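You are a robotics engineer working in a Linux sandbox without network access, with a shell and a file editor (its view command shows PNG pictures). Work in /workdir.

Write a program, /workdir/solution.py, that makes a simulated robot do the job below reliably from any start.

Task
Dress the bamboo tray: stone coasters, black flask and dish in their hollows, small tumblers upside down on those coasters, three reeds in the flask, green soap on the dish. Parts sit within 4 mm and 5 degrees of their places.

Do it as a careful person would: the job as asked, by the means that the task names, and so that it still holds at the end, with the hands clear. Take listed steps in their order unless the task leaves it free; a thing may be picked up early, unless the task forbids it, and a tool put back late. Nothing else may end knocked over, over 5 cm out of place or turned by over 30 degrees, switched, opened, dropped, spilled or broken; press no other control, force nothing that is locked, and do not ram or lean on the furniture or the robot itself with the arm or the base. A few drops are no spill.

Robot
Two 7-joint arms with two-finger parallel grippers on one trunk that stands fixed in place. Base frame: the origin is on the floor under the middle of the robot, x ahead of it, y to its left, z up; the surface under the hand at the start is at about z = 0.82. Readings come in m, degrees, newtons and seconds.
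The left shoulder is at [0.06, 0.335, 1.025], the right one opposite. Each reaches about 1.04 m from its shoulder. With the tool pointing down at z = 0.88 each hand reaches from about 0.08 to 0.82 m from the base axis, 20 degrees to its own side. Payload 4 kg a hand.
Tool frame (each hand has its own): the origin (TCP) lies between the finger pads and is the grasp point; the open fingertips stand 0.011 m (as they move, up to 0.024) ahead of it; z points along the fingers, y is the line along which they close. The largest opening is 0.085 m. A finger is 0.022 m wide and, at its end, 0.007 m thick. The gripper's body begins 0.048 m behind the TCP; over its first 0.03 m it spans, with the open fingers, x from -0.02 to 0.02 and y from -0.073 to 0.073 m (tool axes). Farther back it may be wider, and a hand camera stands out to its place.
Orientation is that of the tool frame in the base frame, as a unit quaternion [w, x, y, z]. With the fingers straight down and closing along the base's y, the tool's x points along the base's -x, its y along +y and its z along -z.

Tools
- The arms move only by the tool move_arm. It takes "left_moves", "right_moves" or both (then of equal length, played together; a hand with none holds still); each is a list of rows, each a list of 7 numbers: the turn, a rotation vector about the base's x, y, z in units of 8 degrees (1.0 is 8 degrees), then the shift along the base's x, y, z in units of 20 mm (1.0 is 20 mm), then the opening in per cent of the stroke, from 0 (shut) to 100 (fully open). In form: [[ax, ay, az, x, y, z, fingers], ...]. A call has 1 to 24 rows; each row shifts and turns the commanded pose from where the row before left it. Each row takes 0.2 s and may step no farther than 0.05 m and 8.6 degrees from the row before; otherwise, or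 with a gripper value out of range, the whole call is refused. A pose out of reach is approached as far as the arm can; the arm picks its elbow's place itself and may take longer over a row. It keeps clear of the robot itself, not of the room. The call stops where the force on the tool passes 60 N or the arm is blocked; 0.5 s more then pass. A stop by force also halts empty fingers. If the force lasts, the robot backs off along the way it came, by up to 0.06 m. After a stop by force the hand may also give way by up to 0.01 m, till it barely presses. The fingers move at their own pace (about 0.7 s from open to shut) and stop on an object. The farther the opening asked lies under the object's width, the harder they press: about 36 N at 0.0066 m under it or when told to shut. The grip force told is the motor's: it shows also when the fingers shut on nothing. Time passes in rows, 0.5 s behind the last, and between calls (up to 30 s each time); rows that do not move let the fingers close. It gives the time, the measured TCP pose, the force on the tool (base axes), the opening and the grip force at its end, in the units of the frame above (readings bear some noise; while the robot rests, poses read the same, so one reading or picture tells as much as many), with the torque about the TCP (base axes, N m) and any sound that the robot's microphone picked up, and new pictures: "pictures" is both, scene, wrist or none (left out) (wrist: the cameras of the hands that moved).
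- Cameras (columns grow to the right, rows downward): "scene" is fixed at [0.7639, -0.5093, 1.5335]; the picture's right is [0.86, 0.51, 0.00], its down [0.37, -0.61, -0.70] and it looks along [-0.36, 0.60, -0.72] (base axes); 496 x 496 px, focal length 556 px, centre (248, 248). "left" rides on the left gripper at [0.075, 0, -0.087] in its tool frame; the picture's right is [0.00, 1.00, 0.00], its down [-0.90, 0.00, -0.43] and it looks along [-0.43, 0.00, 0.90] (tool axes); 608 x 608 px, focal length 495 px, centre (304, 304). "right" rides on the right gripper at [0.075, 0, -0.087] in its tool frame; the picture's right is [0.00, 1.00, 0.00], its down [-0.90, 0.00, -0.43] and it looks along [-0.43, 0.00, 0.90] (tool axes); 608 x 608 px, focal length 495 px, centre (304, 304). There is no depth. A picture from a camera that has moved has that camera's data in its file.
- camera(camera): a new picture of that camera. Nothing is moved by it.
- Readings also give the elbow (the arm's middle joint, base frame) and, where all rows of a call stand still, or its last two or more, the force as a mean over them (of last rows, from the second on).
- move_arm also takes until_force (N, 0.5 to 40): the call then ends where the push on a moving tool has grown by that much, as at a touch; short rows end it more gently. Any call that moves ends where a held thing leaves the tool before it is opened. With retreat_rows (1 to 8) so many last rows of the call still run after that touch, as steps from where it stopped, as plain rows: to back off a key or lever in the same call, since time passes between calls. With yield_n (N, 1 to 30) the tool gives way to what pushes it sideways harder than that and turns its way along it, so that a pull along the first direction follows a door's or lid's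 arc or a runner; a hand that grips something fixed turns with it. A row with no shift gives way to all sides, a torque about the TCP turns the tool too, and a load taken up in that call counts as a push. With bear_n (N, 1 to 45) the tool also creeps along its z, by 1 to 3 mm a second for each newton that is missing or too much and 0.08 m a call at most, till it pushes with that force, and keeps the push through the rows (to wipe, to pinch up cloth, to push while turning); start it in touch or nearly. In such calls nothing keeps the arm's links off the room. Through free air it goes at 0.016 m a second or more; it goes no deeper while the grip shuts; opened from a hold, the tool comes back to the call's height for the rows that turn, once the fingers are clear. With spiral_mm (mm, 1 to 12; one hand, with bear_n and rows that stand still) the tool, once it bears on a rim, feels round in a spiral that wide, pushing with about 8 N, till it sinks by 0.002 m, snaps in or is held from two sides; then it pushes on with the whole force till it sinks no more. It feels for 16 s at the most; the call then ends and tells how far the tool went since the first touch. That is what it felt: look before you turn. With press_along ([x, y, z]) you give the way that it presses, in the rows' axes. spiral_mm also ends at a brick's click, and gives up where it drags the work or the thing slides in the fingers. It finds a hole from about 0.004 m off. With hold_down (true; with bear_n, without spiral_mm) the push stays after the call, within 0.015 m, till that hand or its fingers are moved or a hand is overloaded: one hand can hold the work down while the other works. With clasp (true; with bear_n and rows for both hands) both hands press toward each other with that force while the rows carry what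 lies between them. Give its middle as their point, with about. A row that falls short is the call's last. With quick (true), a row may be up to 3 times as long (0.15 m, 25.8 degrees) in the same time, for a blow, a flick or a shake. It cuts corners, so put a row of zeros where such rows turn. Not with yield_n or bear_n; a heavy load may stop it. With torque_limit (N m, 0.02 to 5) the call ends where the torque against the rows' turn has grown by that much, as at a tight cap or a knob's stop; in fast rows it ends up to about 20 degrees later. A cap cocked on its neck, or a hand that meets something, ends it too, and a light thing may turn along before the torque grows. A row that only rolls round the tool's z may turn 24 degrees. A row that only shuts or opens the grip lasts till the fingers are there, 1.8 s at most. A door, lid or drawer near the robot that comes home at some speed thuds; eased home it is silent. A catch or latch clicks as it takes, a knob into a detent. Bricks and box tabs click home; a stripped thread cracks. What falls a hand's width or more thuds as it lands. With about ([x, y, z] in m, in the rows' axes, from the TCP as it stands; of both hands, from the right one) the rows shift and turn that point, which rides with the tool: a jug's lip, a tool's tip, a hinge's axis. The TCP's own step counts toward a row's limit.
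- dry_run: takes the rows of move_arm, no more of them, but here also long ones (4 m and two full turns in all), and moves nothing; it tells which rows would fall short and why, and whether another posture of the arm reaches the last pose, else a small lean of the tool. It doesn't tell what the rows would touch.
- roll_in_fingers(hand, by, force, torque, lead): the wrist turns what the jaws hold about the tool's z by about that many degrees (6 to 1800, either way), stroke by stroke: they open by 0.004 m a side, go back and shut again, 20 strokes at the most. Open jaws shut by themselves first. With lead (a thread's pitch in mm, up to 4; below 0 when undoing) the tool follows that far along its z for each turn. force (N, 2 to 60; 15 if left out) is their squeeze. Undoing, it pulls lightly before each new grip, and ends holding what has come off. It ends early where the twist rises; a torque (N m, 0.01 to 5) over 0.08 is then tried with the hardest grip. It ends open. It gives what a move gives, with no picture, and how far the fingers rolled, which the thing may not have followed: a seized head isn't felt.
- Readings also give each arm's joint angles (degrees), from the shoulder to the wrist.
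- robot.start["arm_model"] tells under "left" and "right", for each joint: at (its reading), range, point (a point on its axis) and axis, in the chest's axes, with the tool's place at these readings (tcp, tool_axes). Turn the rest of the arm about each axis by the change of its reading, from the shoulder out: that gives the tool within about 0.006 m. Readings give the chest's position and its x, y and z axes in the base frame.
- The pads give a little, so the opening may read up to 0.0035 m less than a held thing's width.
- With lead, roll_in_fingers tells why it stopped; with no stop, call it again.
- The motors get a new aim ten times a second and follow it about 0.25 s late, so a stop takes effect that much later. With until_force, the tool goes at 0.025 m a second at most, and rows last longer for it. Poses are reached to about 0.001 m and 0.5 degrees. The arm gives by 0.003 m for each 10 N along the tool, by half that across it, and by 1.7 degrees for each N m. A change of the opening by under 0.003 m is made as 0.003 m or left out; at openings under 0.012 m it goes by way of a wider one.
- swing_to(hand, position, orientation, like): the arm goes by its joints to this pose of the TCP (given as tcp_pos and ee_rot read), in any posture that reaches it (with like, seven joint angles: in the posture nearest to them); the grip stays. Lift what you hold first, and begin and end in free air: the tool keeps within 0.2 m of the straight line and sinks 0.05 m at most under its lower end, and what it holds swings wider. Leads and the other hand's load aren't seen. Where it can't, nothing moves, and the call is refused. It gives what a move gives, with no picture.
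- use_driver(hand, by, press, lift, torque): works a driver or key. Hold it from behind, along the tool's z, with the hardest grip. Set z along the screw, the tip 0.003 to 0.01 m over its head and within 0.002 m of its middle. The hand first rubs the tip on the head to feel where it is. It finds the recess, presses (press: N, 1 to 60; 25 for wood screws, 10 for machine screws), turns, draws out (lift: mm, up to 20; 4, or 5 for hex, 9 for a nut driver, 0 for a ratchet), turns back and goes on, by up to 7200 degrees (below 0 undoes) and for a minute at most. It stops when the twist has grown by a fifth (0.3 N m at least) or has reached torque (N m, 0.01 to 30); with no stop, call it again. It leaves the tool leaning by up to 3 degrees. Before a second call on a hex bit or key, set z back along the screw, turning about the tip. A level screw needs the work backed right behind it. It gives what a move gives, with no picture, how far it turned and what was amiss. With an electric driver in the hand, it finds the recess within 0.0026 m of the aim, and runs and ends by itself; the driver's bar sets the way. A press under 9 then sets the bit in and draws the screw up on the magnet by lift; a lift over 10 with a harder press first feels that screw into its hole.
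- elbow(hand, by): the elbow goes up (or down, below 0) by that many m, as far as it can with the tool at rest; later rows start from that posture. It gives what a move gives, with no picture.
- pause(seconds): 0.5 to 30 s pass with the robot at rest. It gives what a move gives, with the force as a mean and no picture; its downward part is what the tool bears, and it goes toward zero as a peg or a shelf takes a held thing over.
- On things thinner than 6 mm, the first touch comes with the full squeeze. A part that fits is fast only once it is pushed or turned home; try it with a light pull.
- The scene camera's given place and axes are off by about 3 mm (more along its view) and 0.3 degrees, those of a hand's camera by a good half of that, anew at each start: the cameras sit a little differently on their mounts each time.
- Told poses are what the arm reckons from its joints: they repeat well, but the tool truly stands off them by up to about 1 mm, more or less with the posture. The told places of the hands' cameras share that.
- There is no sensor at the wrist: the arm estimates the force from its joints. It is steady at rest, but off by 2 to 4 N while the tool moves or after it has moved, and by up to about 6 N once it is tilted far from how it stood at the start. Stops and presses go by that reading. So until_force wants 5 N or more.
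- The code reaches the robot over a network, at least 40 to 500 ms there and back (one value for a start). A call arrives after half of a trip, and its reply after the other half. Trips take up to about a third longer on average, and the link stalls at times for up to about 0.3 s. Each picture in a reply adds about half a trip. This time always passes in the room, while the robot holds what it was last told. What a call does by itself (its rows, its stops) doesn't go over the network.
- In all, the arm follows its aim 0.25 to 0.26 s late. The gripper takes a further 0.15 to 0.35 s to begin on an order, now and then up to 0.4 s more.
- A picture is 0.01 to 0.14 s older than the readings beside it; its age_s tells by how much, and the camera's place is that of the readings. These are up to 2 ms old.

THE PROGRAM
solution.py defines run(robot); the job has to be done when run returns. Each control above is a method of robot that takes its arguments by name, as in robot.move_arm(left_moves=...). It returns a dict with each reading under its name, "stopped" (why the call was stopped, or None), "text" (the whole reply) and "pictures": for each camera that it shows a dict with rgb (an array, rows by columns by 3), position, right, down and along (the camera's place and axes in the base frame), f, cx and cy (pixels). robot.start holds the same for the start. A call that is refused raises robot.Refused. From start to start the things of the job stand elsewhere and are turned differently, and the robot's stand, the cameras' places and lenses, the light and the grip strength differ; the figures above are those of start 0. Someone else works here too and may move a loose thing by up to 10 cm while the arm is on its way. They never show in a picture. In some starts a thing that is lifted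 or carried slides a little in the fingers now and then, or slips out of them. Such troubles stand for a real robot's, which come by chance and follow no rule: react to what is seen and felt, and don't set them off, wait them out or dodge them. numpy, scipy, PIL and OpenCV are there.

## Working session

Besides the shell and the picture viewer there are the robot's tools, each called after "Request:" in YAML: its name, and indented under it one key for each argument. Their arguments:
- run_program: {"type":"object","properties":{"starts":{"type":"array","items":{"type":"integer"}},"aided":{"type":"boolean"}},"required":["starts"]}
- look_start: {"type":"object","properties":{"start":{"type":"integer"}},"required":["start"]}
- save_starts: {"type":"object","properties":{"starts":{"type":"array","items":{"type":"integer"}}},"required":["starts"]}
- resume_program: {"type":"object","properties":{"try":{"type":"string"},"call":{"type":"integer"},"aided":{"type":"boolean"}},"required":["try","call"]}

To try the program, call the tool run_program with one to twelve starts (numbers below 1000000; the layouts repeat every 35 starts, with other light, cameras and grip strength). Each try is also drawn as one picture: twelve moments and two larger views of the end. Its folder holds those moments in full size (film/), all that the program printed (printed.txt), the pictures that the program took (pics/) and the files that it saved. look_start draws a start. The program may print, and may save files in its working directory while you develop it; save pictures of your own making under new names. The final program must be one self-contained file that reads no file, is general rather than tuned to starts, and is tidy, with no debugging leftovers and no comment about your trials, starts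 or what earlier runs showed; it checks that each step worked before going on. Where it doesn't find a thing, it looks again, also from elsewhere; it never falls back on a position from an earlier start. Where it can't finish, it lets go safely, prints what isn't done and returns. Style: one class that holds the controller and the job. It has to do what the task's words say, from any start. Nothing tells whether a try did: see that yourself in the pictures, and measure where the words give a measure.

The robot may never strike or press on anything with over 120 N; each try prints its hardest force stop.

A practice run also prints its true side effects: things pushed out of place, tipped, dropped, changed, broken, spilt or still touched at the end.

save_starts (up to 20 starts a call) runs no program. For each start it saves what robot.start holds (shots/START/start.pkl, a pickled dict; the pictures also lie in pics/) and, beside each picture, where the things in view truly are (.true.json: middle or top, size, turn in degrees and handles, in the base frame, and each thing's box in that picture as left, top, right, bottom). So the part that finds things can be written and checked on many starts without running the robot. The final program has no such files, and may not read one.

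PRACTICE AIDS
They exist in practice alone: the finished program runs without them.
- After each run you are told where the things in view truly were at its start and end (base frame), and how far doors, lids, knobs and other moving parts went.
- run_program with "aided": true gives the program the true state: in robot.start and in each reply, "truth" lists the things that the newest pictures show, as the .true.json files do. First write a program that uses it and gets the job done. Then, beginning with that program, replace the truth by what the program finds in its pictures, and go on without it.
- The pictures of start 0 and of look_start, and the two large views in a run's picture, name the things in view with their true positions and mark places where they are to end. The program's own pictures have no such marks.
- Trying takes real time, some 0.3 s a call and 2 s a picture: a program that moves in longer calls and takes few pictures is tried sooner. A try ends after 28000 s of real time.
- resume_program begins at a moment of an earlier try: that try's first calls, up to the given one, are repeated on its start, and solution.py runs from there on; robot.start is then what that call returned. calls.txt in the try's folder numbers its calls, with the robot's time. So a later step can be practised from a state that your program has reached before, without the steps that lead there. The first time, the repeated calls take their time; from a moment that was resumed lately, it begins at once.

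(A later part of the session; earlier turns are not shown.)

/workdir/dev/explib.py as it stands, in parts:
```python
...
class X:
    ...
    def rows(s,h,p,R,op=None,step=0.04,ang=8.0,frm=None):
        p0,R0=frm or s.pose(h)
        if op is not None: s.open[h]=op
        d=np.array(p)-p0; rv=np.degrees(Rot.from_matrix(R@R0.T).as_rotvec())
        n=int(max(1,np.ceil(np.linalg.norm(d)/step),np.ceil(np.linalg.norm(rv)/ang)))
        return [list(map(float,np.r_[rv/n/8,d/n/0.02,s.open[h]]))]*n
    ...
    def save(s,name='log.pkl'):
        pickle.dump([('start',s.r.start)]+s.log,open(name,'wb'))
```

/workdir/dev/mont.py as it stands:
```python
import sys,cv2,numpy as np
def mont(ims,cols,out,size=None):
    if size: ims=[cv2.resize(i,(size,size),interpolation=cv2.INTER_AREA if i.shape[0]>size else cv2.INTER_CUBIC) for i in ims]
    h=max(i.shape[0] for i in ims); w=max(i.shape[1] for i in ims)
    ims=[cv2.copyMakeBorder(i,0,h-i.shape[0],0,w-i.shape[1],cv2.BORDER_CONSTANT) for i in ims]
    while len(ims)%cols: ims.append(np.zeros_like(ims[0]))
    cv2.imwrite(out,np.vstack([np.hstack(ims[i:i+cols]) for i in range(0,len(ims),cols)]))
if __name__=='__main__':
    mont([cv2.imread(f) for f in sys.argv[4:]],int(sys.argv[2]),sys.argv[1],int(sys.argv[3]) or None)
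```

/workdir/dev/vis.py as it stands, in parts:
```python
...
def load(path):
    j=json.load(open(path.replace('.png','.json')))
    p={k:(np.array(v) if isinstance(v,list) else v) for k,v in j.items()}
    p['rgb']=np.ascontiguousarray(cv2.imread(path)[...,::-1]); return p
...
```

View /tmp/a.png

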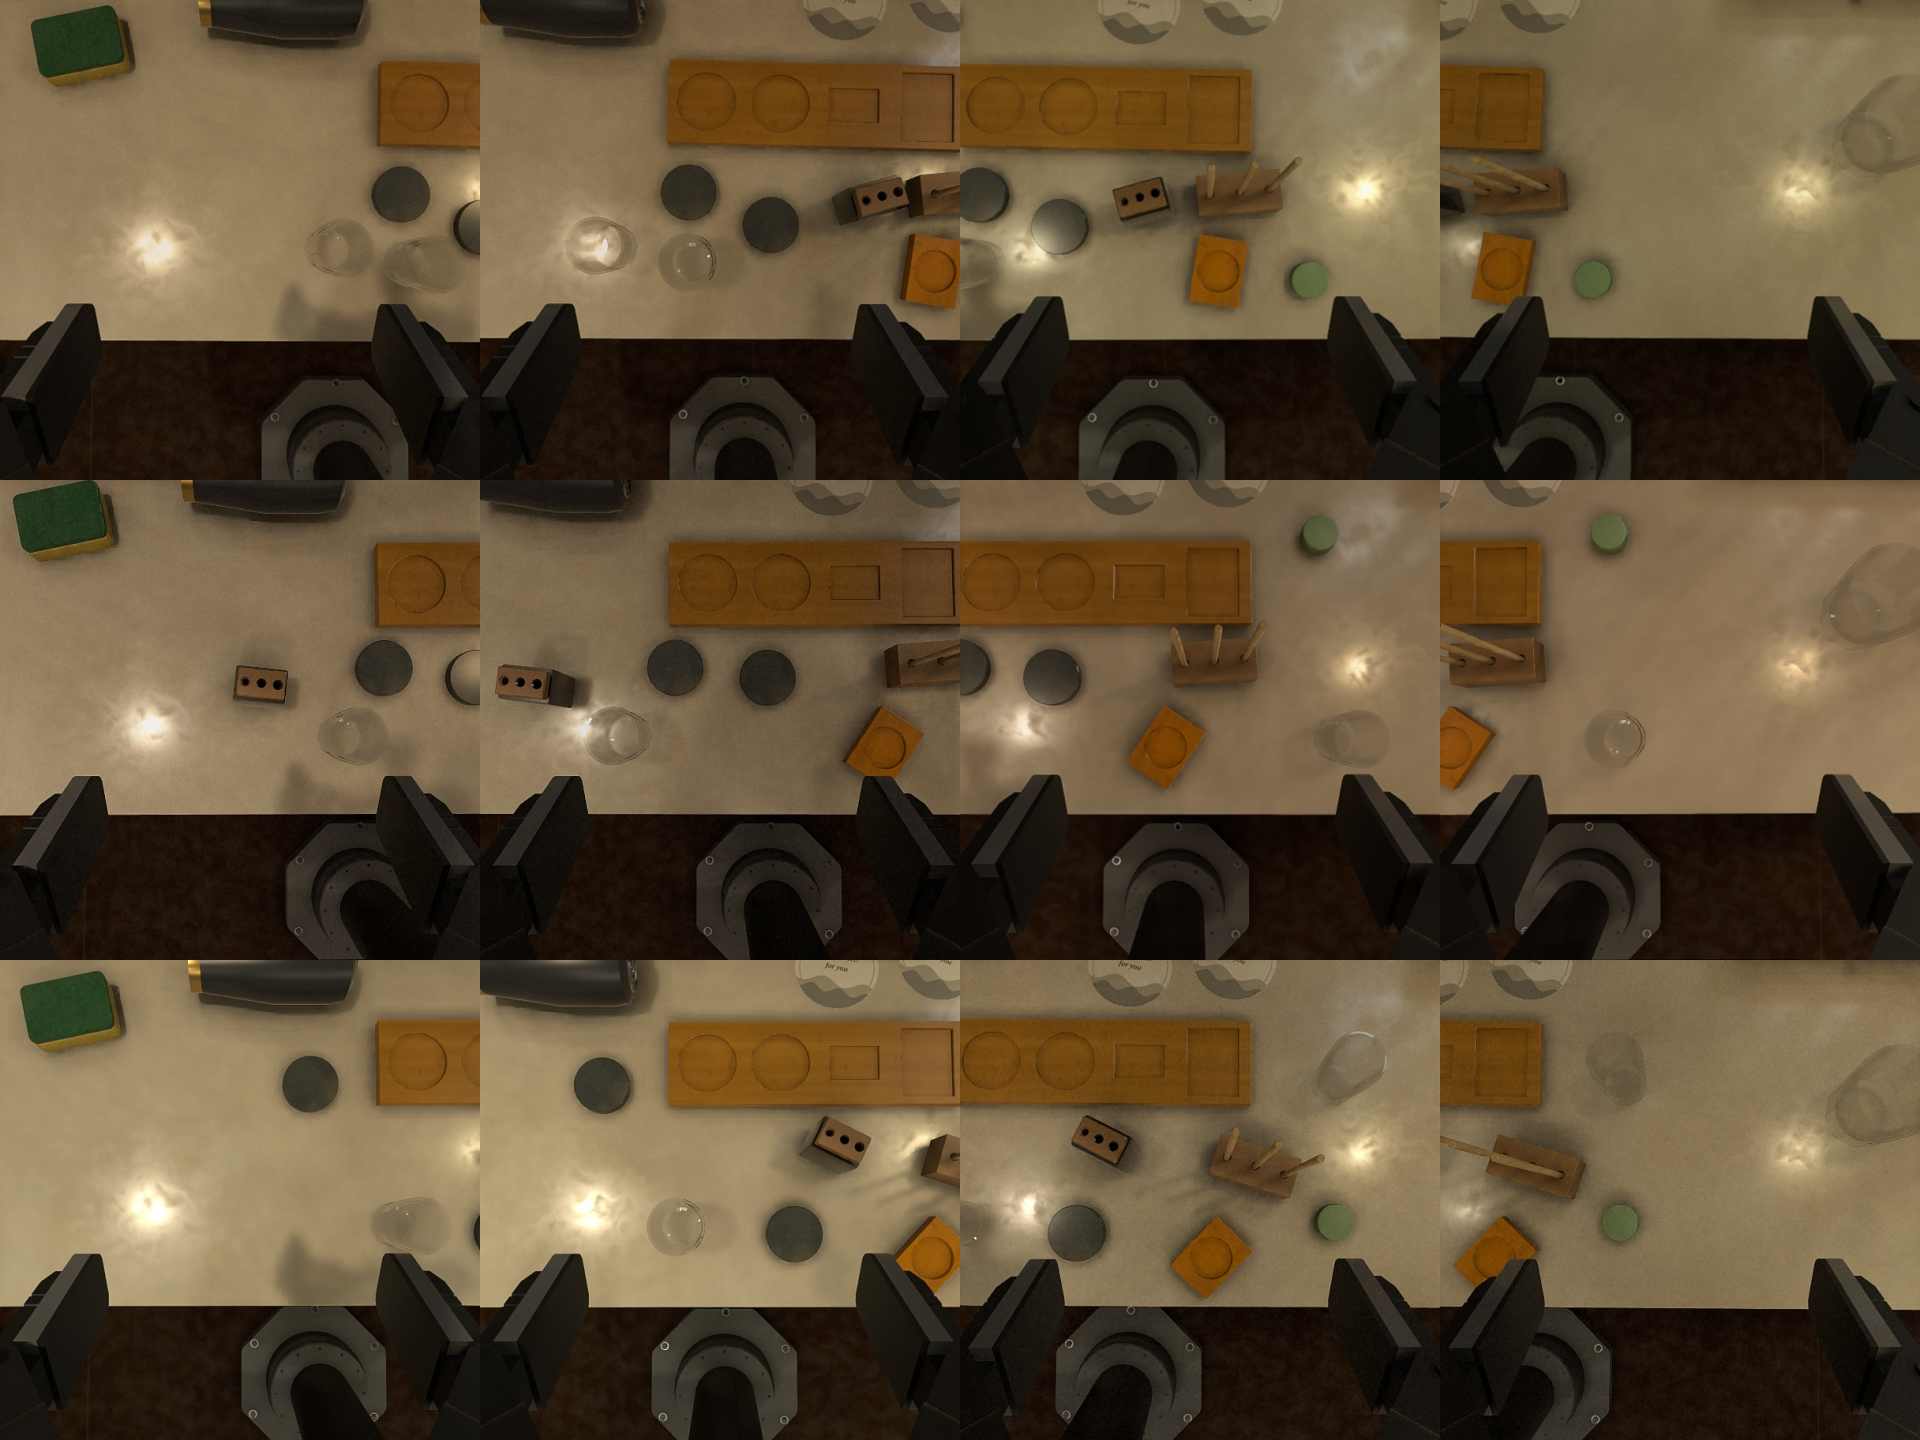

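```bash
cd /workdir && cat > dev/core.py <<'E'
"""Dresses the bamboo tray: coasters, flask, dish, tumblers, reeds and soap."""
from types import SimpleNamespace as Record

import cv2
import numpy as np
from scipy import ndimage
from scipy.spatial.transform import Rotation

UP = np.array([0.0, 0.0, 1.0])


def frame(position=(0, 0, 0), rotation=None):
    """Homogeneous transform."""
    pose = np.eye(4)
    pose[:3, 3] = position
    if rotation is not None:
        pose[:3, :3] = rotation
    return pose


def turn(axis, degrees):
    """Transform that turns about the x, y or z axis."""
    return frame(rotation=Rotation.from_euler(axis, degrees, degrees=True).as_matrix())


def carried(pose, points):
    """Points of a frame, told in the frame's parent."""
    return np.asarray(points, float) @ pose[:3, :3].T + pose[:3, 3]


def inverse(pose):
    return frame(-pose[:3, :3].T @ pose[:3, 3], pose[:3, :3].T)


def twisted(pose, twist):
    """The pose shifted by twist[:3] and turned about its own origin by twist[3:]."""
    return frame(pose[:3, 3] + twist[:3], Rotation.from_rotvec(twist[3:]).as_matrix() @ pose[:3, :3])


def ring(half_x, half_y, corner, z, x=0.0):
    """Corners of a level rectangle with rounded corners; a circle if they take it all."""
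    steps = 12 if corner >= half_y else 3 if corner else 0
    angles = (np.arange(4)[:, None] + np.linspace(0, 1, steps + 1)) * np.pi / 2
    signs = np.array([[1, 1], [-1, 1], [-1, -1], [1, -1]])[:, None]
    points = signs * [half_x - corner, half_y - corner] + corner * np.stack([np.cos(angles), np.sin(angles)], -1)
    points = (points[:, :-1] if corner >= half_y else points).reshape(-1, 2)
    return np.c_[points + [x, 0], np.full(len(points), z)]


def circle(radius, z, x=0.0):
    return ring(radius, radius, radius, z, x)


def hull_edges(rings, sharp, ribbed=False):
    """Edges of the body spanned by rings: rows of start, end, two face normals and sharpness."""
    rings = np.array(rings)
    ahead = np.roll(rings, -1, 1)
    sides = np.cross(ahead[:-1] - rings[:-1], rings[1:] - rings[:-1])
    cap = np.broadcast_to(UP, (1,) + rings.shape[1:])
    faces = np.concatenate([-cap, sides / np.linalg.norm(sides, axis=-1, keepdims=True), cap])
    flags = np.ones(rings.shape[:2] + (1,))
    around = np.concatenate([rings, ahead, faces[:-1], faces[1:], flags * np.reshape(sharp, (-1, 1, 1))], -1)
    upward = np.concatenate([rings[:-1], rings[1:], faces[1:-1], np.roll(faces[1:-1], 1, 1), flags[1:] * ribbed], -1)
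    return np.vstack([around.reshape(-1, 13), upward.reshape(-1, 13)])


def drawn_edges(points):
    """Edges of an outline on an upward face."""
    up = np.broadcast_to(UP, points.shape)
    return np.c_[points, np.roll(points, -1, 0), up, up, np.ones(len(points))]


def block(half_x, half_y, bottom, top, is_round=False):
    """A solid box or cylinder: its middle frame, half sizes and roundness."""
    return frame([0, 0, (bottom + top) / 2]), np.array([half_x, half_y, (top - bottom) / 2]), is_round
E
cat > dev/fit0.py <<'E'
import sys; sys.path.insert(0,'/workdir/dev')
from core import *
import pickle,json
def box(hx,hy,z0,z1): return hull_edges([ring(hx,hy,0,z0),ring(hx,hy,0,z1)],[1,1],True)
MOUNT=frame([0.075,0,-0.087],np.array([[0,1,0],[-0.9028,0,-0.4301],[-0.4301,0,0.9028]]).T)
def quatR(q): return Rotation.from_quat([q[1],q[2],q[3],q[0]]).as_matrix()
def tip_of(w): return np.sqrt(0.0575**2-(w/2-0.0057)**2)-0.033
def finger_solids(tool,w,grow=0.0):
    t=tip_of(w); out=[]
    for s in(1,-1):
        for c,h in(([0,s*(w/2+0.0038),t-0.019],[0.011,0.0038,0.019]),([0,s*(w/2+0.008),t-0.026],[0.008,0.005,0.02]),([0,s*(w/2+0.016),t-0.056],[0.019,0.018,0.018])):
            out.append((tool@frame(c),np.array(h)+grow,False))
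    return out
def mkview(o,c,last=None,mode='tcp',mount=None):
    p=o['pictures'][c]; o=o if 'time' in o else last
    R=Rotation.from_matrix(np.c_[p['right'],p['down'],p['along']]).as_matrix()
    v=Record(rgb=p['rgb'],img=p['rgb'].astype(np.float32),f=p['f'],c=np.array([p['cx'],p['cy']])-.5,hand=c,blockers=[])
    v.pose=frame(p['position'],R)
    if c!='scene':
        v.tool=frame(o[c+'_tcp_pos'],R@MOUNT[:3,:3].T); v.width=o[c+'_gripper_width']
        if mode=='tcp': v.pose=v.tool@(MOUNT if mount is None else mount)
        v.blockers=finger_solids(v.tool,v.width,0.001)
    g=np.linalg.norm(ndimage.gaussian_filter(v.img,(1,1,0),order=(0,1,0)),axis=2)
    v.noise=float(np.median(g))
    return v
def project(v,P):
    q=(P-v.pose[:3,3])@v.pose[:3,:3]
    return v.c+v.f*q[...,:2]/np.maximum(q[...,2:],1e-3),q[...,2]
def hidden(eye,P,solids,short=0.0025):
    d=P-eye; L=np.linalg.norm(d,axis=1); d=d/L[:,None]; out=np.zeros(len(P),bool)
    for pose,half,rnd in solids:
        e=(eye-pose[:3,3])@pose[:3,:3]; u=d@pose[:3,:3]; u=np.where(np.abs(u)<1e-9,1e-9,u)
        t1=(-half-e)/u; t2=(half-e)/u
        lo=np.minimum(t1,t2).max(1); hi=np.maximum(t1,t2).min(1)
        if rnd:
            a=(u[:,:2]**2).sum(1); b=u[:,:2]@e[:2]; disc=b*b-a*(e[:2]@e[:2]-half[0]**2); r=np.sqrt(np.maximum(disc,0))
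            lo=np.maximum(lo,(-b-r)/a); hi=np.where(disc>0,np.minimum(hi,(-b+r)/a),-1)
        out|=(lo<hi)&(hi>0)&(lo<L-short)
    return out
def samples(edges,pose,v,solids=(),clear=False,spacing=3.0):
    eye=carried(inverse(pose),v.pose[:3,3]); to=eye-edges[:,:3]
    f1=(to*edges[:,6:9]).sum(1)>0; f2=(to*edges[:,9:12]).sum(1)>0
    k=np.flatnonzero((f1!=f2)|((edges[:,12]>0)&(f1|f2|clear)))
    A=carried(pose,edges[k,:3]); B=carried(pose,edges[k,3:6])
    (a,za),(b,zb)=project(v,A),project(v,B)
    ln=np.linalg.norm(b-a,axis=1)*((za>.02)&(zb>.02)); cum=np.cumsum(ln)
    s=np.arange(spacing/2,cum[-1] if len(cum) else 0,spacing); i=np.searchsorted(cum,s); t=1-(cum[i]-s)/ln[i]
    t=t*za[i]/(t*za[i]+(1-t)*zb[i])
    P=A[i]+t[:,None]*(B-A)[i]; tan=(b-a)[i]/ln[i,None]; uv,z=project(v,P)
    ok=((uv>4)&(uv<np.array(v.img.shape[1::-1])-5)).all(1)
    ok[ok]=~hidden(v.pose[:3,3],P[ok],list(v.blockers)+list(solids))
    return P[ok],uv[ok],tan[ok],z[ok],k[i][ok]
def measure(edges,pose,v,reach,solids=(),clear=False,spacing=3.0,sig=1.0):
    P,uv,tan,z,k=samples(edges,pose,v,solids,clear,spacing)
    n=np.c_[tan[:,1],-tan[:,0]]
    gw=np.c_[v.f*n,-((uv-v.c)*n).sum(1)]/z[:,None]@v.pose[:3,:3].T
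    J=np.c_[gw,np.cross(P-pose[:3,3],gw)]
    d=np.arange(-reach-3,reach+3.1,.5); prof=np.zeros((len(P),len(d),3),np.float32)
    if len(P):
      for t in(-1,0,1):
        m=((uv+t*tan)[:,None]+d[None,:,None]*n[:,None]).astype(np.float32)
        prof+=cv2.remap(v.img,m[...,0],m[...,1],cv2.INTER_LINEAR,borderMode=cv2.BORDER_REPLICATE)/3
    g=np.linalg.norm(ndimage.gaussian_filter1d(prof,2*sig,axis=1,order=1),axis=2)*2
    return Record(P=P,uv=uv,n=n,J=J,g=g[:,6:-6]/v.noise,d=d[6:-6],k=k,z=z,prof=prof[:,6:-6],gw=gw)
def peaks(m,win):
    g=m.g; i=np.argmax(np.where((g[:,1:-1]>=g[:,:-2])&(g[:,1:-1]>=g[:,2:]),g[:,1:-1],0)*np.exp(-(m.d[1:-1]/win)**2/2),1)+1
    r=np.arange(len(g)); a,b,c=g[r,i-1],g[r,i],g[r,i+1]
    return m.d[i]+.25*np.clip((c-a)/(2*b-a-c+1e-9),-1,1),b
def overlay(v,items,zoom=3,pad=25,gain=1.0):
    UV=np.vstack([samples(e,p,v,(),cl,3)[1] for e,p,cl in items]); lo=np.maximum(UV.min(0)-pad,0).astype(int); hi=(UV.max(0)+pad).astype(int)
    im=v.img[lo[1]:hi[1],lo[0]:hi[0]]
    if gain!=1: im=(im-np.median(im))*gain+128
    im=cv2.resize(np.clip(im,0,255).astype(np.uint8),None,fx=zoom,fy=zoom,interpolation=cv2.INTER_CUBIC)
    for u in UV:
        q=((u-lo+.5)*zoom).astype(int); cv2.circle(im,(int(q[0]),int(q[1])),1 if zoom>3 else 0,(0,255,255),-1)
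    return np.ascontiguousarray(im[...,::-1])
def views_of(path,pred=lambda t:True,**kw):
    L=pickle.load(open(path,'rb')); last=None; out=[]
    for tag,o in L:
        if 'time' in o: last=o
        for c in o.get('pictures',{}):
            if pred(tag): v=mkview(o,c,last,**kw); v.tag=tag; out.append(v)
    return out
E
cat > dev/cal1.py <<'E'
from fit0 import *
np.set_printoptions(precision=2,suppress=True,linewidth=200)
TR=drawn_edges(ring(.17,.048,0,.014))
TR=box(.17,.048,0,.014)
for mode in('told','tcp'):
  V=views_of('/workdir/runs/005_start0/log.pkl',lambda t:t=='cal',mode=mode)
  # free tray pose per view (x,y,z,yaw)
  print(mode)
  for v in V:
    T=frame([.633,.066,.82])@turn('z',-91)
    for win in(8,5,3,2,1.5,1.5):
        m=measure(TR,T,v,12); d,s=peaks(m,win); w=np.minimum(s/8,1)*np.maximum(1-(d/win/1.5)**2,0)**2
        J=m.J[:,[0,1,2,5]]; x=np.linalg.solve(J.T@(J*w[:,None])+np.eye(4)*1e3,J.T@(w*d)); T=twisted(T,np.r_[x[:3],0,0,x[3]])
    print(v.hand,(T[:3,3]-[.633,.066,.82])*1000,'yaw %.2f'%np.degrees(np.arctan2(T[1,0],T[0,0])),'rms %.2f'%np.sqrt((w*d*d).sum()/w.sum()),len(d),'noise %.2f'%v.noise)
E
cd dev && python3 cal1.py
```

```text
told
left [-0.1   0.97  1.57] yaw -90.79 rms 0.21 383 noise 1.14
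left [-1.08  1.    1.38] yaw -90.78 rms 0.17 322 noise 1.21
left [-1.09  1.18  0.6 ] yaw -90.68 rms 0.22 395 noise 1.25
left [-0.19  1.09  1.83] yaw -91.02 rms 0.36 566 noise 1.15
left [-0.74 -0.6   1.53] yaw -90.82 rms 0.19 362 noise 1.25
left [-0.41 -1.11  1.67] yaw -90.81 rms 0.20 409 noise 1.23
left [0.34 2.19 0.79] yaw -90.71 rms 0.35 560 noise 1.11
left [0.13 1.33 1.12] yaw -90.78 rms 0.21 291 noise 1.21
right [ 4.4  -0.04 -2.12] yaw -90.50 rms 0.19 382 noise 0.78
right [ 4.27  1.75 -2.97] yaw -90.60 rms 0.11 370 noise 0.92
right [ 3.42  2.8  -3.17] yaw -90.64 rms 0.17 356 noise 0.87
right [ 3.3  -1.01 -3.45] yaw -90.56 rms 0.39 559 noise 0.75
right [ 2.    0.16 -3.85] yaw -90.60 rms 0.15 321 noise 0.89
right [ 1.65 -0.55 -3.  ] yaw -90.48 rms 0.14 312 noise 0.87
right [ 1.44 -0.8  -2.73] yaw -89.59 rms 0.68 554 noise 0.72
right [ 2.53  1.08 -4.32] yaw -90.48 rms 0.18 288 noise 0.82
tcp
left [-0.31  0.47  0.82] yaw -90.79 rms 0.21 383 noise 1.14
left [-1.06  0.92  0.99] yaw -90.78 rms 0.17 322 noise 1.21
left [-1.3   0.89  0.07] yaw -90.68 rms 0.22 395 noise 1.25
left [-0.19  1.04  1.08] yaw -91.02 rms 0.36 566 noise 1.15
left [-0.92 -0.69  1.25] yaw -90.82 rms 0.19 363 noise 1.25
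left [-0.49 -1.46  1.27] yaw -90.81 rms 0.20 409 noise 1.23
left [0.42 1.71 0.44] yaw -90.71 rms 0.35 560 noise 1.11
left [0.15 1.   0.91] yaw -90.78 rms 0.21 291 noise 1.21
right [ 2.96 -0.51 -2.03] yaw -90.50 rms 0.19 382 noise 0.78
right [ 2.86  1.41 -2.83] yaw -90.60 rms 0.11 368 noise 0.92
right [ 1.82  2.55 -2.69] yaw -90.64 rms 0.17 356 noise 0.87
right [ 1.65 -1.56 -3.37] yaw -90.56 rms 0.39 559 noise 0.75
right [ 0.38 -0.26 -3.9 ] yaw -90.60 rms 0.14 313 noise 0.89
right [ 0.28 -0.85 -2.86] yaw -90.48 rms 0.13 305 noise 0.87
right [ 2.32 -1.08 -3.38] yaw -90.55 rms 0.41 552 noise 0.72
right [ 1.22  0.62 -4.02] yaw -90.48 rms 0.18 288 noise 0.82
```

```bash
cd /workdir/dev && cat > cal2.py <<'E'
from fit0 import *
from mont import mont
np.set_printoptions(precision=2,suppress=True,linewidth=200)
TR=box(.17,.048,0,.014)
def bundle(V,T,fix=False,zfree=False):
    M=MOUNT.copy()
    for win in(10,6,4,3,2,1.5,1.5,1.5):
        H=np.diag([1e2]*2+[1e2 if zfree else 1e14]+[1e14,1e14,1]+[1e2]*3+[1]*3); b=np.zeros(12); st=[]
        for v in V:
            v.pose=v.tool@M
            m=measure(TR,T,v,14); d,s=peaks(m,win); w=np.minimum(s/8,1)*np.maximum(1-(d/max(win,2.5)/1.5)**2,0)**2
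            Rt=v.tool[:3,:3]
            J=np.c_[m.J,-m.gw@Rt,-np.cross(m.P-v.pose[:3,3],m.gw)@Rt]
            H+=J.T@(J*w[:,None]); b+=J.T@(w*d); st.append(np.sqrt((w*d*d).sum()/w.sum()))
        x=np.linalg.solve(H,b); T=twisted(T,x[:6]); M=twisted(M,x[6:])
    return T,M,np.array(st)
if __name__=='__main__':
  V=views_of('/workdir/runs/005_start0/log.pkl',lambda t:t=='cal')
  for h in('left','right'):
    for zf in(False,True):
      T,M,st=bundle([v for v in V if v.hand==h],frame([.633,.066,.82])@turn('z',-91),zfree=zf)
      print(h,(T[:3,3]-[.633,.066,.82])*1000,'yaw %.2f'%np.degrees(np.arctan2(T[1,0],T[0,0])),'mount',(M-MOUNT)[:3,3]*1000,np.degrees(Rotation.from_matrix(M[:3,:3]@MOUNT[:3,:3].T).as_rotvec()),st)
  V=views_of('/workdir/runs/005_start0/log.pkl',lambda t:t in('own100','own66','own8'))
  ims=[]
  for v,x0 in zip(V,(0,20,190)):
    im=v.img[300:600,x0:x0+230]; im=255*(np.clip(im/140,0,1))**.7
    ims.append(cv2.resize(im.astype(np.uint8),None,fx=2.6,fy=2.6,interpolation=cv2.INTER_CUBIC)[...,::-1])
  v=views_of('/workdir/runs/005_start0/log.pkl',lambda t:t=='cal')[6]
  im=v.img[300:600,0:230]; im=255*(np.clip(im/140,0,1))**.7
  ims[0]=cv2.resize(im.astype(np.uint8),None,fx=2.6,fy=2.6,interpolation=cv2.INTER_CUBIC)[...,::-1]
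  mont(ims,3,'/tmp/a.png')
E
python3 cal2.py
```

```text
left [-0.86  0.19  0.  ] yaw -90.39 mount [-0.7  -1.2   0.63] [-0.06 -0.08 -0.46] [0.28 0.29 0.4  0.68 1.   0.43 0.97 0.27]
left [-0.79  0.29  1.57] yaw -90.25 mount [ 0.11 -1.23 -0.64] [-0.01 -0.11 -0.58] [0.28 0.29 0.39 0.64 1.02 0.46 0.65 0.24]
right [ 1.04  0.46 -0.  ] yaw -91.65 mount [-2.06 -1.84 -3.74] [-0.48  0.27  0.97] [1.16 0.28 0.35 0.86 0.48 0.25 1.3  0.58]
right [ 0.52  0.68 -2.63] yaw -90.91 mount [-2.99 -2.96 -1.92] [-0.31  0.27  0.24] [1.21 0.44 0.4  0.7  0.48 0.28 0.56 0.53]
```

View /tmp/a.png

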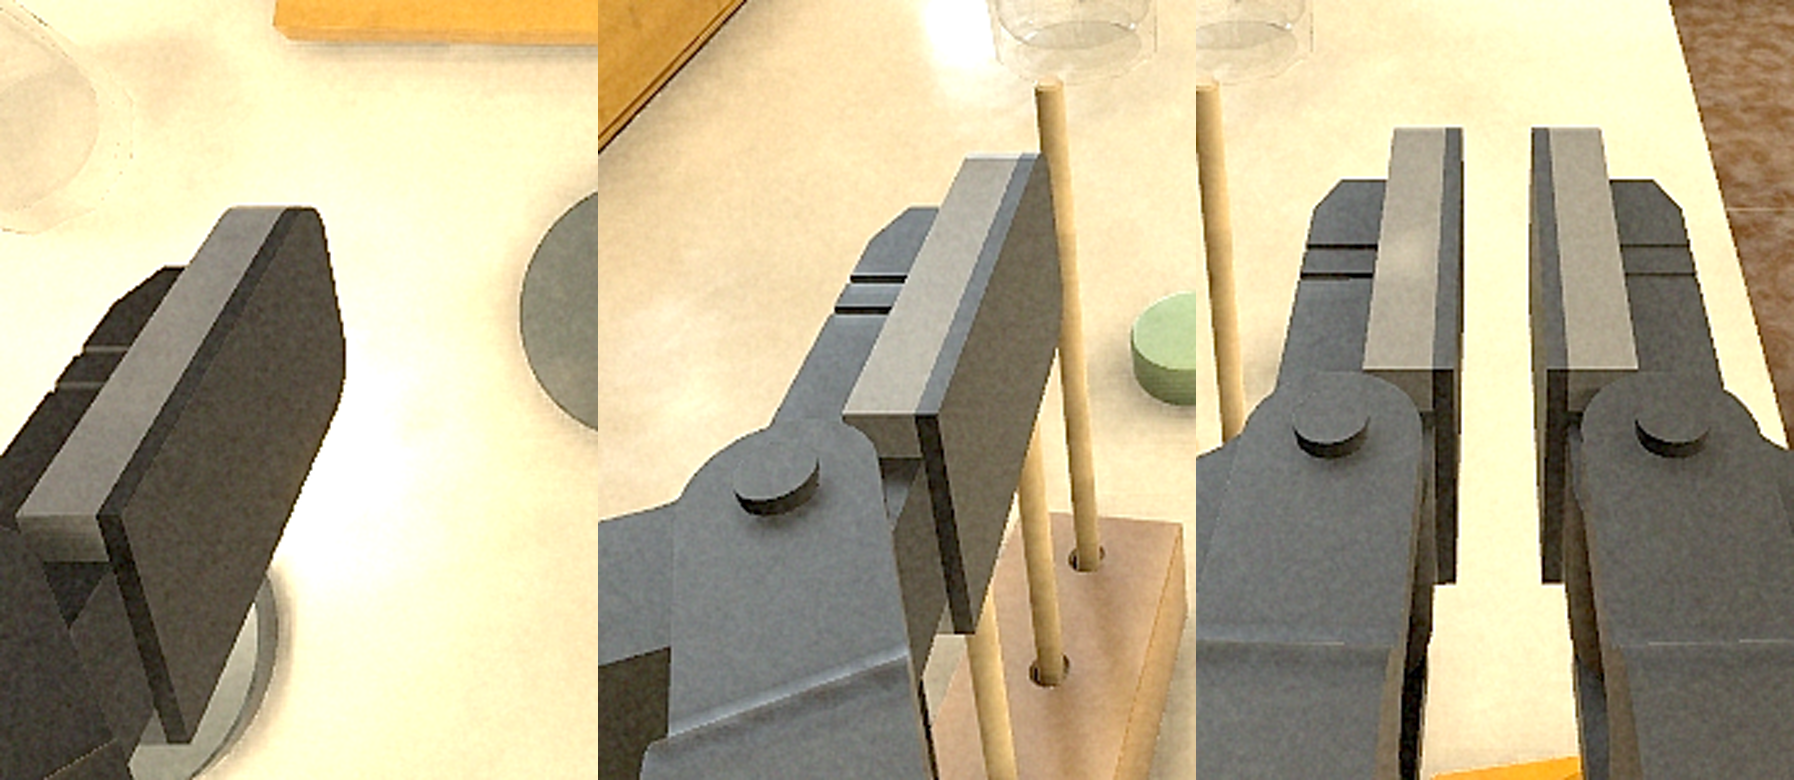

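```bash
cd /workdir/dev && cat > cal3.py <<'E'
from fit0 import *
from mont import mont
import glob
np.set_printoptions(precision=2,suppress=True,linewidth=200)
def pad_edges(w,p):
    hx,tin,tout,ln,r,dt,dy,hx2=p
    t=tip_of(w)+dt; rows=[]; ids=[]
    for s in(1,-1):
        y0=s*(w/2+dy); y1=y0+s*tin; y2=y0+s*tout
        a=np.radians(50); cx=hx-r+r*np.sin(a); cz=t-r+r*np.cos(a)
        segs=[([hx,y2,t-ln+.002],[hx,y2,t-r]),([hx,y1,t-ln+.001],[hx,y1,t-r]),([hx,y1+s*.0005,t-ln],[hx,y2-s*.0007,t-ln]),([cx,y0+s*.0005,cz],[cx,y2-s*.0007,cz]),
              ([hx-r,y0,t],[r-hx,y0,t]),([-hx2,y0,t-r],[-hx2,y0,t-ln+.012])]
        for i,(A,B) in enumerate(segs):
            if s<0: A,B=B,A
            rows.append(np.r_[A,B,1,0,0,1,0,0,1]); ids.append(i)
    return np.array(rows),np.array(ids)
P0=np.array([.011,.0013,.0072,.0375,.004,0,0,.011])
def fitmount(V,p,M=None,wins=(14,10,7,5,3,2,1.5,1.2,1.2,1.2),rot=0.003):
    M=MOUNT.copy() if M is None else M
    for win in wins:
        H=np.diag([1/.002**2]*3+[1/rot**2]*3)*.5; x0=np.r_[(M-MOUNT)[:3,3],Rotation.from_matrix(M[:3,:3]@MOUNT[:3,:3].T).as_rotvec()]; b=-H@x0; out=[]
        for v in V:
            v.pose=v.tool@M; v.blockers=[]; E,ids=pad_edges(v.width,p)
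            m=measure(E,v.tool,v,int(2*win)+2,spacing=2); d,s=peaks(m,win); w=np.minimum(s/10,1)*np.maximum(1-(d/max(win,1)/1.5)**2,0)**2
            Rt=v.tool[:3,:3]; J=np.c_[-m.gw@Rt,-np.cross(m.P-v.pose[:3,3],m.gw)@Rt]
            H=H+J.T@(J*w[:,None]); b=b+J.T@(w*d); out.append((ids[m.k],d,w))
        M=twisted(M,np.linalg.solve(H,b))
    return M,[np.concatenate(a) for a in zip(*out)]
def show(M): return np.r_[(M-MOUNT)[:3,3]*1000,np.degrees(Rotation.from_matrix(M[:3,:3]@MOUNT[:3,:3].T).as_rotvec())]
if __name__=='__main__':
  ims=[]
  for s in(1,2,19,22,24,31,34):
    V=views_of(f'/workdir/runs/006_start{s}/log.pkl',lambda t:t=='start' or t.startswith('hover'))
    for h in('left','right'):
        W=[v for v in V if v.hand==h]
        M,(i,d,w)=fitmount(W,P0)
        print(s,h,len(W),show(M),'res',np.array([(d*w)[i==k].sum()/w[i==k].sum() for k in range(6)]),'w',np.array([w[i==k].mean() for k in range(6)]))
        if len(ims)<4: 
            v=W[-1]; E,_=pad_edges(v.width,P0); ims.append(overlay(v,[(E[:6],v.tool,False)],4,gain=2))
  mont(ims,4,'/tmp/a.png')
E
python3 cal3.py
```

```text
1 left 4 [ 0.15  0.95  0.24  0.01  0.6  -0.09] res [-0.1  -0.26  0.   -0.9  -0.66 -0.13] w [0.06 0.9  0.97 0.54 0.71 0.85]
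1 right 5 [ 1.31  0.44 -5.07 -0.05  0.48 -0.01] res [-0.22 -0.2  -0.   -0.73 -0.57 -0.08] w [0.05 0.94 0.73 0.59 0.72 0.8 ]
2 left 4 [ 0.49  0.27 -2.64  0.07  0.22  0.12] res [-0.29 -0.21 -0.01 -0.74 -0.51 -0.13] w [0.06 0.94 0.95 0.4  0.76 0.91]
2 right 5 [-0.53 -1.03  0.63  0.09  0.26  0.07] res [-0.36 -0.13  0.03 -0.64 -0.43 -0.02] w [0.04 0.96 0.81 0.46 0.74 0.7 ]
19 left 4 [-1.39 -0.82 -1.19 -0.04  0.52  0.01] res [-0.   -0.29 -0.02 -0.94 -0.7  -0.16] w [0.09 0.89 0.93 0.48 0.67 0.83]
19 right 5 [-1.77 -0.26 -1.23  0.04  0.48  0.16] res [-0.06 -0.24  0.01 -0.85 -0.61 -0.09] w [0.07 0.91 0.91 0.58 0.74 0.83]
22 left 6 [-0.66  0.69  2.54  0.17  0.35 -0.09] res [-0.07 -0.2   0.04 -0.93 -0.46 -0.1 ] w [0.06 0.93 0.99 0.28 0.8  0.84]
22 right 3 [-2.66  0.72  0.31  0.12  0.31  0.09] res [-0.02 -0.2  -0.01 -0.93 -0.45 -0.11] w [0.08 0.95 0.92 0.32 0.87 0.94]
24 left 5 [-1.93  0.96  1.    0.02  0.23  0.01] res [-0.08 -0.2   0.   -0.89 -0.48 -0.09] w [0.07 0.93 0.97 0.31 0.84 0.86]
24 right 4 [-1.84 -0.17 -3.43 -0.13  0.47 -0.02] res [ 0.   -0.31 -0.08 -0.63 -0.64 -0.23] w [0.08 0.9  0.94 0.61 0.68 0.74]
31 left 3 [-1.93 -0.71 -1.73  0.    0.5   0.  ] res [ 0.07 -0.26 -0.02 -0.98 -0.56 -0.13] w [0.07 0.92 0.94 0.4  0.8  0.87]
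31 right 6 [ 0.21  0.65 -2.22 -0.21  0.53 -0.06] res [-0.07 -0.26 -0.02 -0.84 -0.64 -0.2 ] w [0.08 0.91 0.84 0.46 0.69 0.83]
34 left 4 [-1.4   1.74  2.38 -0.28  0.09 -0.14] res [-0.19 -0.1   0.02 -0.7  -0.28 -0.02] w [0.07 0.97 0.96 0.13 0.88 0.85]
34 right 5 [-0.    0.04  0.25 -0.06  0.41  0.17] res [-0.17 -0.18  0.02 -0.84 -0.54 -0.08] w [0.06 0.94 0.73 0.41 0.73 0.7 ]
```

View /tmp/a.png

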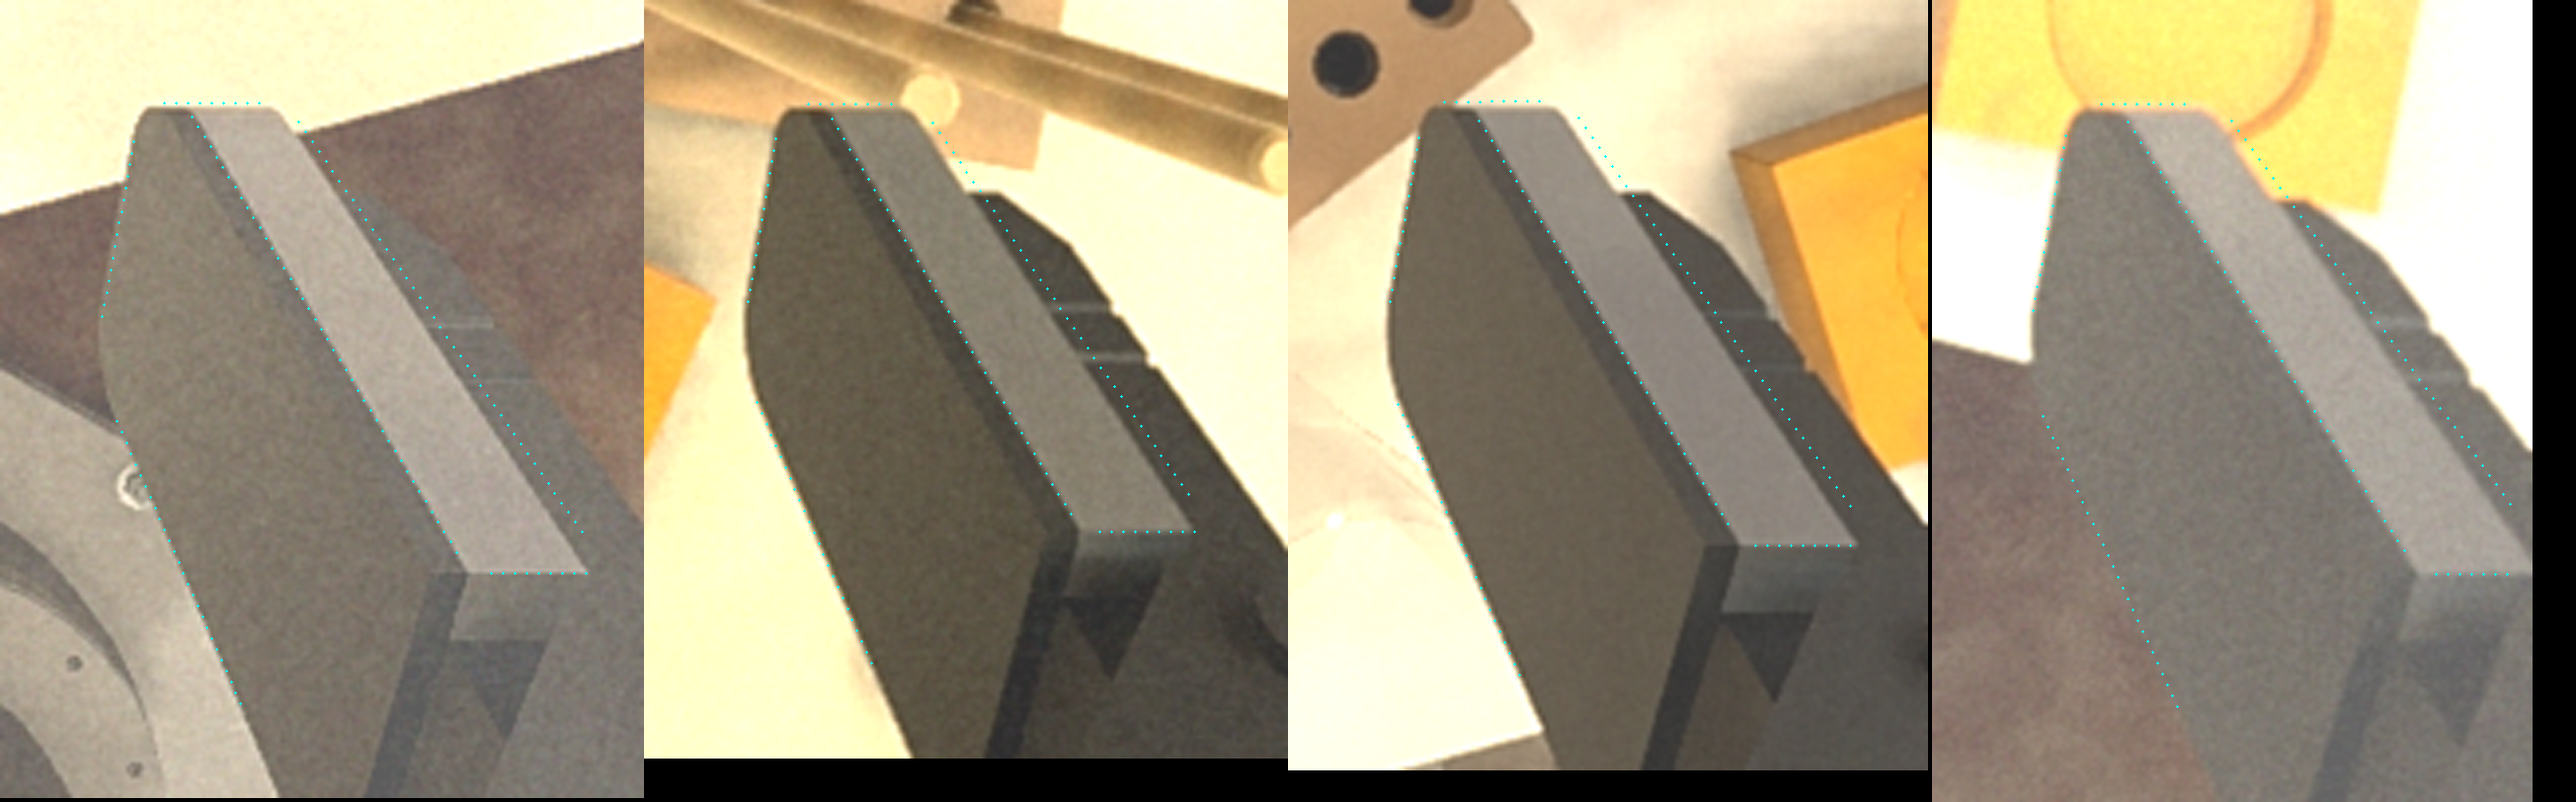

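```bash
cd /workdir/dev && cat > cal4.py <<'E'
from cal3 import *
from scipy.optimize import least_squares
P=np.array([.011,.0013,.0066,.0375,.004,0,0,.011])
sets=[]
for s in range(40):
    o=pickle.load(open(f'/workdir/shots/{s}/start.pkl','rb'))
    for h in('left','right'): sets.append([mkview(o,h)])
for s in(1,2,19,22,24,31,34):
    V=views_of(f'/workdir/runs/006_start{s}/log.pkl',lambda t:t.startswith('hover'))
    for h in('left','right'): sets.append([v for v in V if v.hand==h])
for it in range(3):
    data=[];Ms=[]
    for W in sets:
        M,(i,d,w)=fitmount(W,P)
        if w[i<5].mean()<.55: continue
        pts=[]
        for v in W:
            v.pose=v.tool@M; E,ids=pad_edges(v.width,P); m=measure(E,v.tool,v,4,spacing=2); d,s=peaks(m,1.2); w=np.minimum(s/10,1)*np.maximum(1-(d/1.8)**2,0)**2
            pts.append(np.c_[m.uv+d[:,None]*m.n,m.k,w/len(W)])
        data.append((np.vstack(pts),W[0])); Ms.append(show(M))
    Ms=np.array(Ms); print(len(data),'mean',Ms.mean(0),'sd',Ms.std(0))
    def res(x,g,pts,v):
        E,_=pad_edges(0.0853,g/1000); u=Record(pose=twisted(MOUNT,np.r_[x[:3]/1000,np.radians(x[3:])]),c=v.c,f=v.f)
        a=project(u,E[:,:3])[0]; b=project(u,E[:,3:6])[0]; t=(b-a)/np.linalg.norm(b-a,axis=1)[:,None]; k=pts[:,2].astype(int); e=pts[:,:2]-a[k]
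        return np.r_[(e[:,0]*t[k,1]-e[:,1]*t[k,0])*np.sqrt(pts[:,3])/.7,x[:3]/1.5,x[3:]/.17]
    g=P*1000
    for _ in range(3):
        H=np.diag([1,1,1,1,1,1,1,1.])*1; b=np.zeros(8); tot=[]
        for j,(pts,v) in enumerate(data):
            z=np.r_[Ms[j],g]; f=lambda z:res(z[:6],z[6:],pts,v); r=f(z); J=np.array([(f(z+1e-4*e)-r)/1e-4 for e in np.eye(14)]).T
            A=J[:,:6]; Pm=np.linalg.pinv(A); Ms[j]-=Pm@r; r=r-A@(Pm@r); G=J[:,6:]-A@(Pm@J[:,6:]); H+=G.T@G; b-=G.T@r; tot.append(np.sqrt((r[:-6]**2).mean())*.7)
        g=g+np.linalg.solve(H,b)
    P=g/1000; print(np.round(g,3).tolist(),'rms',np.mean(tot))
np.save('pad.npy',P)
from cal2 import bundle,TR
V=views_of('/workdir/runs/005_start0/log.pkl',lambda t:t=='cal')
for h in('left','right'):
    W=[v for v in V if v.hand==h]
    for v in W: print(h,show(fitmount([v],P)[0]))
    M=fitmount(W,P)[0]; print('all',show(M))
    for v in W:
        v.pose=v.tool@M; v.blockers=finger_solids(v.tool,v.width,.001); T=frame([.633,.066,.82])@turn('z',-91)
        for win in(8,5,3,2,1.5,1.5):
            m=measure(TR,T,v,12); d,s=peaks(m,win); w=np.minimum(s/8,1)*np.maximum(1-(d/win/1.5)**2,0)**2
            J=m.J[:,[0,1,2,5]]; x=np.linalg.solve(J.T@(J*w[:,None])+np.eye(4)*1e3,J.T@(w*d)); T=twisted(T,np.r_[x[:3],0,0,x[3]])
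        print('   ',v.hand,(T[:3,3]-[.633,.066,.82])*1000,'yaw %.2f'%np.degrees(np.arctan2(T[1,0],T[0,0])),'rms %.2f'%np.sqrt((w*d*d).sum()/w.sum()))
E
python3 cal4.py
```

```text
90 mean [-0.48 -0.03 -0.45  0.01  0.22  0.01] sd [1.16 0.82 1.92 0.1  0.09 0.1 ]
[13.033, 1.349, 6.278, 36.529, 4.849, -2.295, -1.214, 8.419] rms 0.12609918966328862
92 mean [-0.28 -0.01  0.09 -0.02  0.18  0.03] sd [1.13 0.82 1.86 0.17 0.12 0.18]
[14.702, 1.383, 6.179, 35.397, 4.652, -4.98, -2.365, 6.052] rms 0.15053902573881806
90 mean [-0.13 -0.04  0.15  0.    0.1   0.01] sd [1.11 0.79 1.82 0.11 0.1  0.09]
[16.412, 1.292, 5.951, 34.501, 4.702, -7.556, -3.466, 3.851] rms 0.14770478863467612
left [-0.46 -0.87  1.76 -0.18 -0.08 -0.12]
left [-0.49 -0.91  1.67 -0.19 -0.03 -0.14]
left [-0.46 -0.73  1.73 -0.16 -0.06 -0.05]
left [-0.44 -0.84  1.73 -0.16 -0.09 -0.11]
left [-0.41 -0.88  1.75 -0.18 -0.11 -0.12]
left [-0.46 -0.82  1.74 -0.18 -0.07 -0.1 ]
left [-0.43 -0.91  1.76 -0.2  -0.1  -0.13]
left [-0.44 -0.85  1.75 -0.18 -0.09 -0.11]
all [-0.44 -0.9   1.75 -0.2  -0.09 -0.13]
    left [-0.57 -0.43 -0.77] yaw -90.73 rms 0.19
    left [-0.74  0.11 -0.53] yaw -90.73 rms 0.15
    left [-0.7   0.45 -1.35] yaw -90.61 rms 0.21
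    left [-0.84  0.23 -0.39] yaw -90.95 rms 0.36
    left [-1.62 -1.1  -0.59] yaw -90.77 rms 0.19
    left [-1.03 -0.92 -0.71] yaw -90.77 rms 0.19
    left [ 0.76  0.83 -1.14] yaw -90.65 rms 0.35
    left [-0.3  -0.31 -0.68] yaw -90.72 rms 0.20
right [-0.88 -0.89 -2.31  0.03  0.12  0.13]
right [-0.94 -0.81 -2.32  0.04  0.15  0.18]
right [-0.85 -0.91 -2.29  0.01  0.1   0.14]
right [-0.83 -0.93 -2.29  0.01  0.09  0.13]
right [-0.87 -0.91 -2.27  0.04  0.11  0.13]
right [-0.86 -0.92 -2.27  0.04  0.1   0.12]
right [-0.86 -0.89 -2.28  0.02  0.1   0.13]
right [-0.89 -0.9  -2.31  0.03  0.12  0.14]
all [-0.89 -0.87 -2.31  0.04  0.13  0.15]
    right [ 2.09  1.01 -0.1 ] yaw -90.63 rms 0.19
    right [ 1.16  1.76 -0.94] yaw -90.73 rms 0.11
    right [ 0.45  1.78 -0.9 ] yaw -90.78 rms 0.18
    right [ 1.27 -0.09 -1.33] yaw -90.69 rms 0.38
    right [ 0.9   1.39 -1.99] yaw -90.71 rms 0.14
    right [ 0.82  0.75 -1.04] yaw -90.59 rms 0.13
    right [ 0.78  0.49 -1.82] yaw -90.68 rms 0.41
    right [ 0.62  2.3  -2.08] yaw -90.61 rms 0.18
```

```bash
cd /workdir/dev && sed -i 's/H=np.diag(\[1,1,1,1,1,1,1,1.\])\*1; b=np.zeros(8)/H=np.diag([1e9,1,1,1,1,1,1,1e9])*1; b=np.zeros(8)/; s/for it in range(3)/for it in range(2)/; s/    for v in W: print(h,show(fitmount(\[v\],P)\[0\]))/    pass/' cal4.py && python3 cal4.py
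```

```text
90 mean [-0.48 -0.03 -0.45  0.01  0.22  0.01] sd [1.16 0.82 1.92 0.1  0.09 0.1 ]
[11.0, 1.457, 6.543, 37.536, 4.788, 0.568, 0.035, 11.0] rms 0.1261138419985114
93 mean [-0.36 -0.02  0.05 -0.02  0.18  0.04] sd [1.19 0.84 1.92 0.17 0.17 0.17]
[11.0, 1.474, 6.56, 37.552, 4.964, 0.656, 0.069, 11.0] rms 0.13680533087556385
all [-0.5  -0.98  1.93 -0.2  -0.1  -0.13]
    left [-0.59 -0.34 -0.97] yaw -90.73 rms 0.19
    left [-0.81  0.15 -0.72] yaw -90.73 rms 0.15
    left [-0.78  0.41 -1.53] yaw -90.61 rms 0.21
    left [-0.9   0.32 -0.57] yaw -90.95 rms 0.36
    left [-1.58 -1.02 -0.79] yaw -90.77 rms 0.19
    left [-0.95 -0.88 -0.91] yaw -90.77 rms 0.19
    left [ 0.81  0.91 -1.34] yaw -90.65 rms 0.35
    left [-0.33 -0.22 -0.88] yaw -90.72 rms 0.20
all [-1.   -0.94 -2.5   0.04  0.12  0.15]
    right [1.88 1.1  0.03] yaw -90.63 rms 0.19
    right [ 0.96  1.65 -0.82] yaw -90.73 rms 0.11
    right [ 0.36  1.58 -0.77] yaw -90.78 rms 0.18
    right [ 1.1   0.   -1.16] yaw -90.69 rms 0.38
    right [ 0.81  1.6  -1.87] yaw -90.71 rms 0.14
    right [ 0.74  0.97 -0.91] yaw -90.59 rms 0.13
    right [ 0.54  0.58 -1.78] yaw -90.68 rms 0.41
    right [ 0.4   2.39 -1.95] yaw -90.61 rms 0.18
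```

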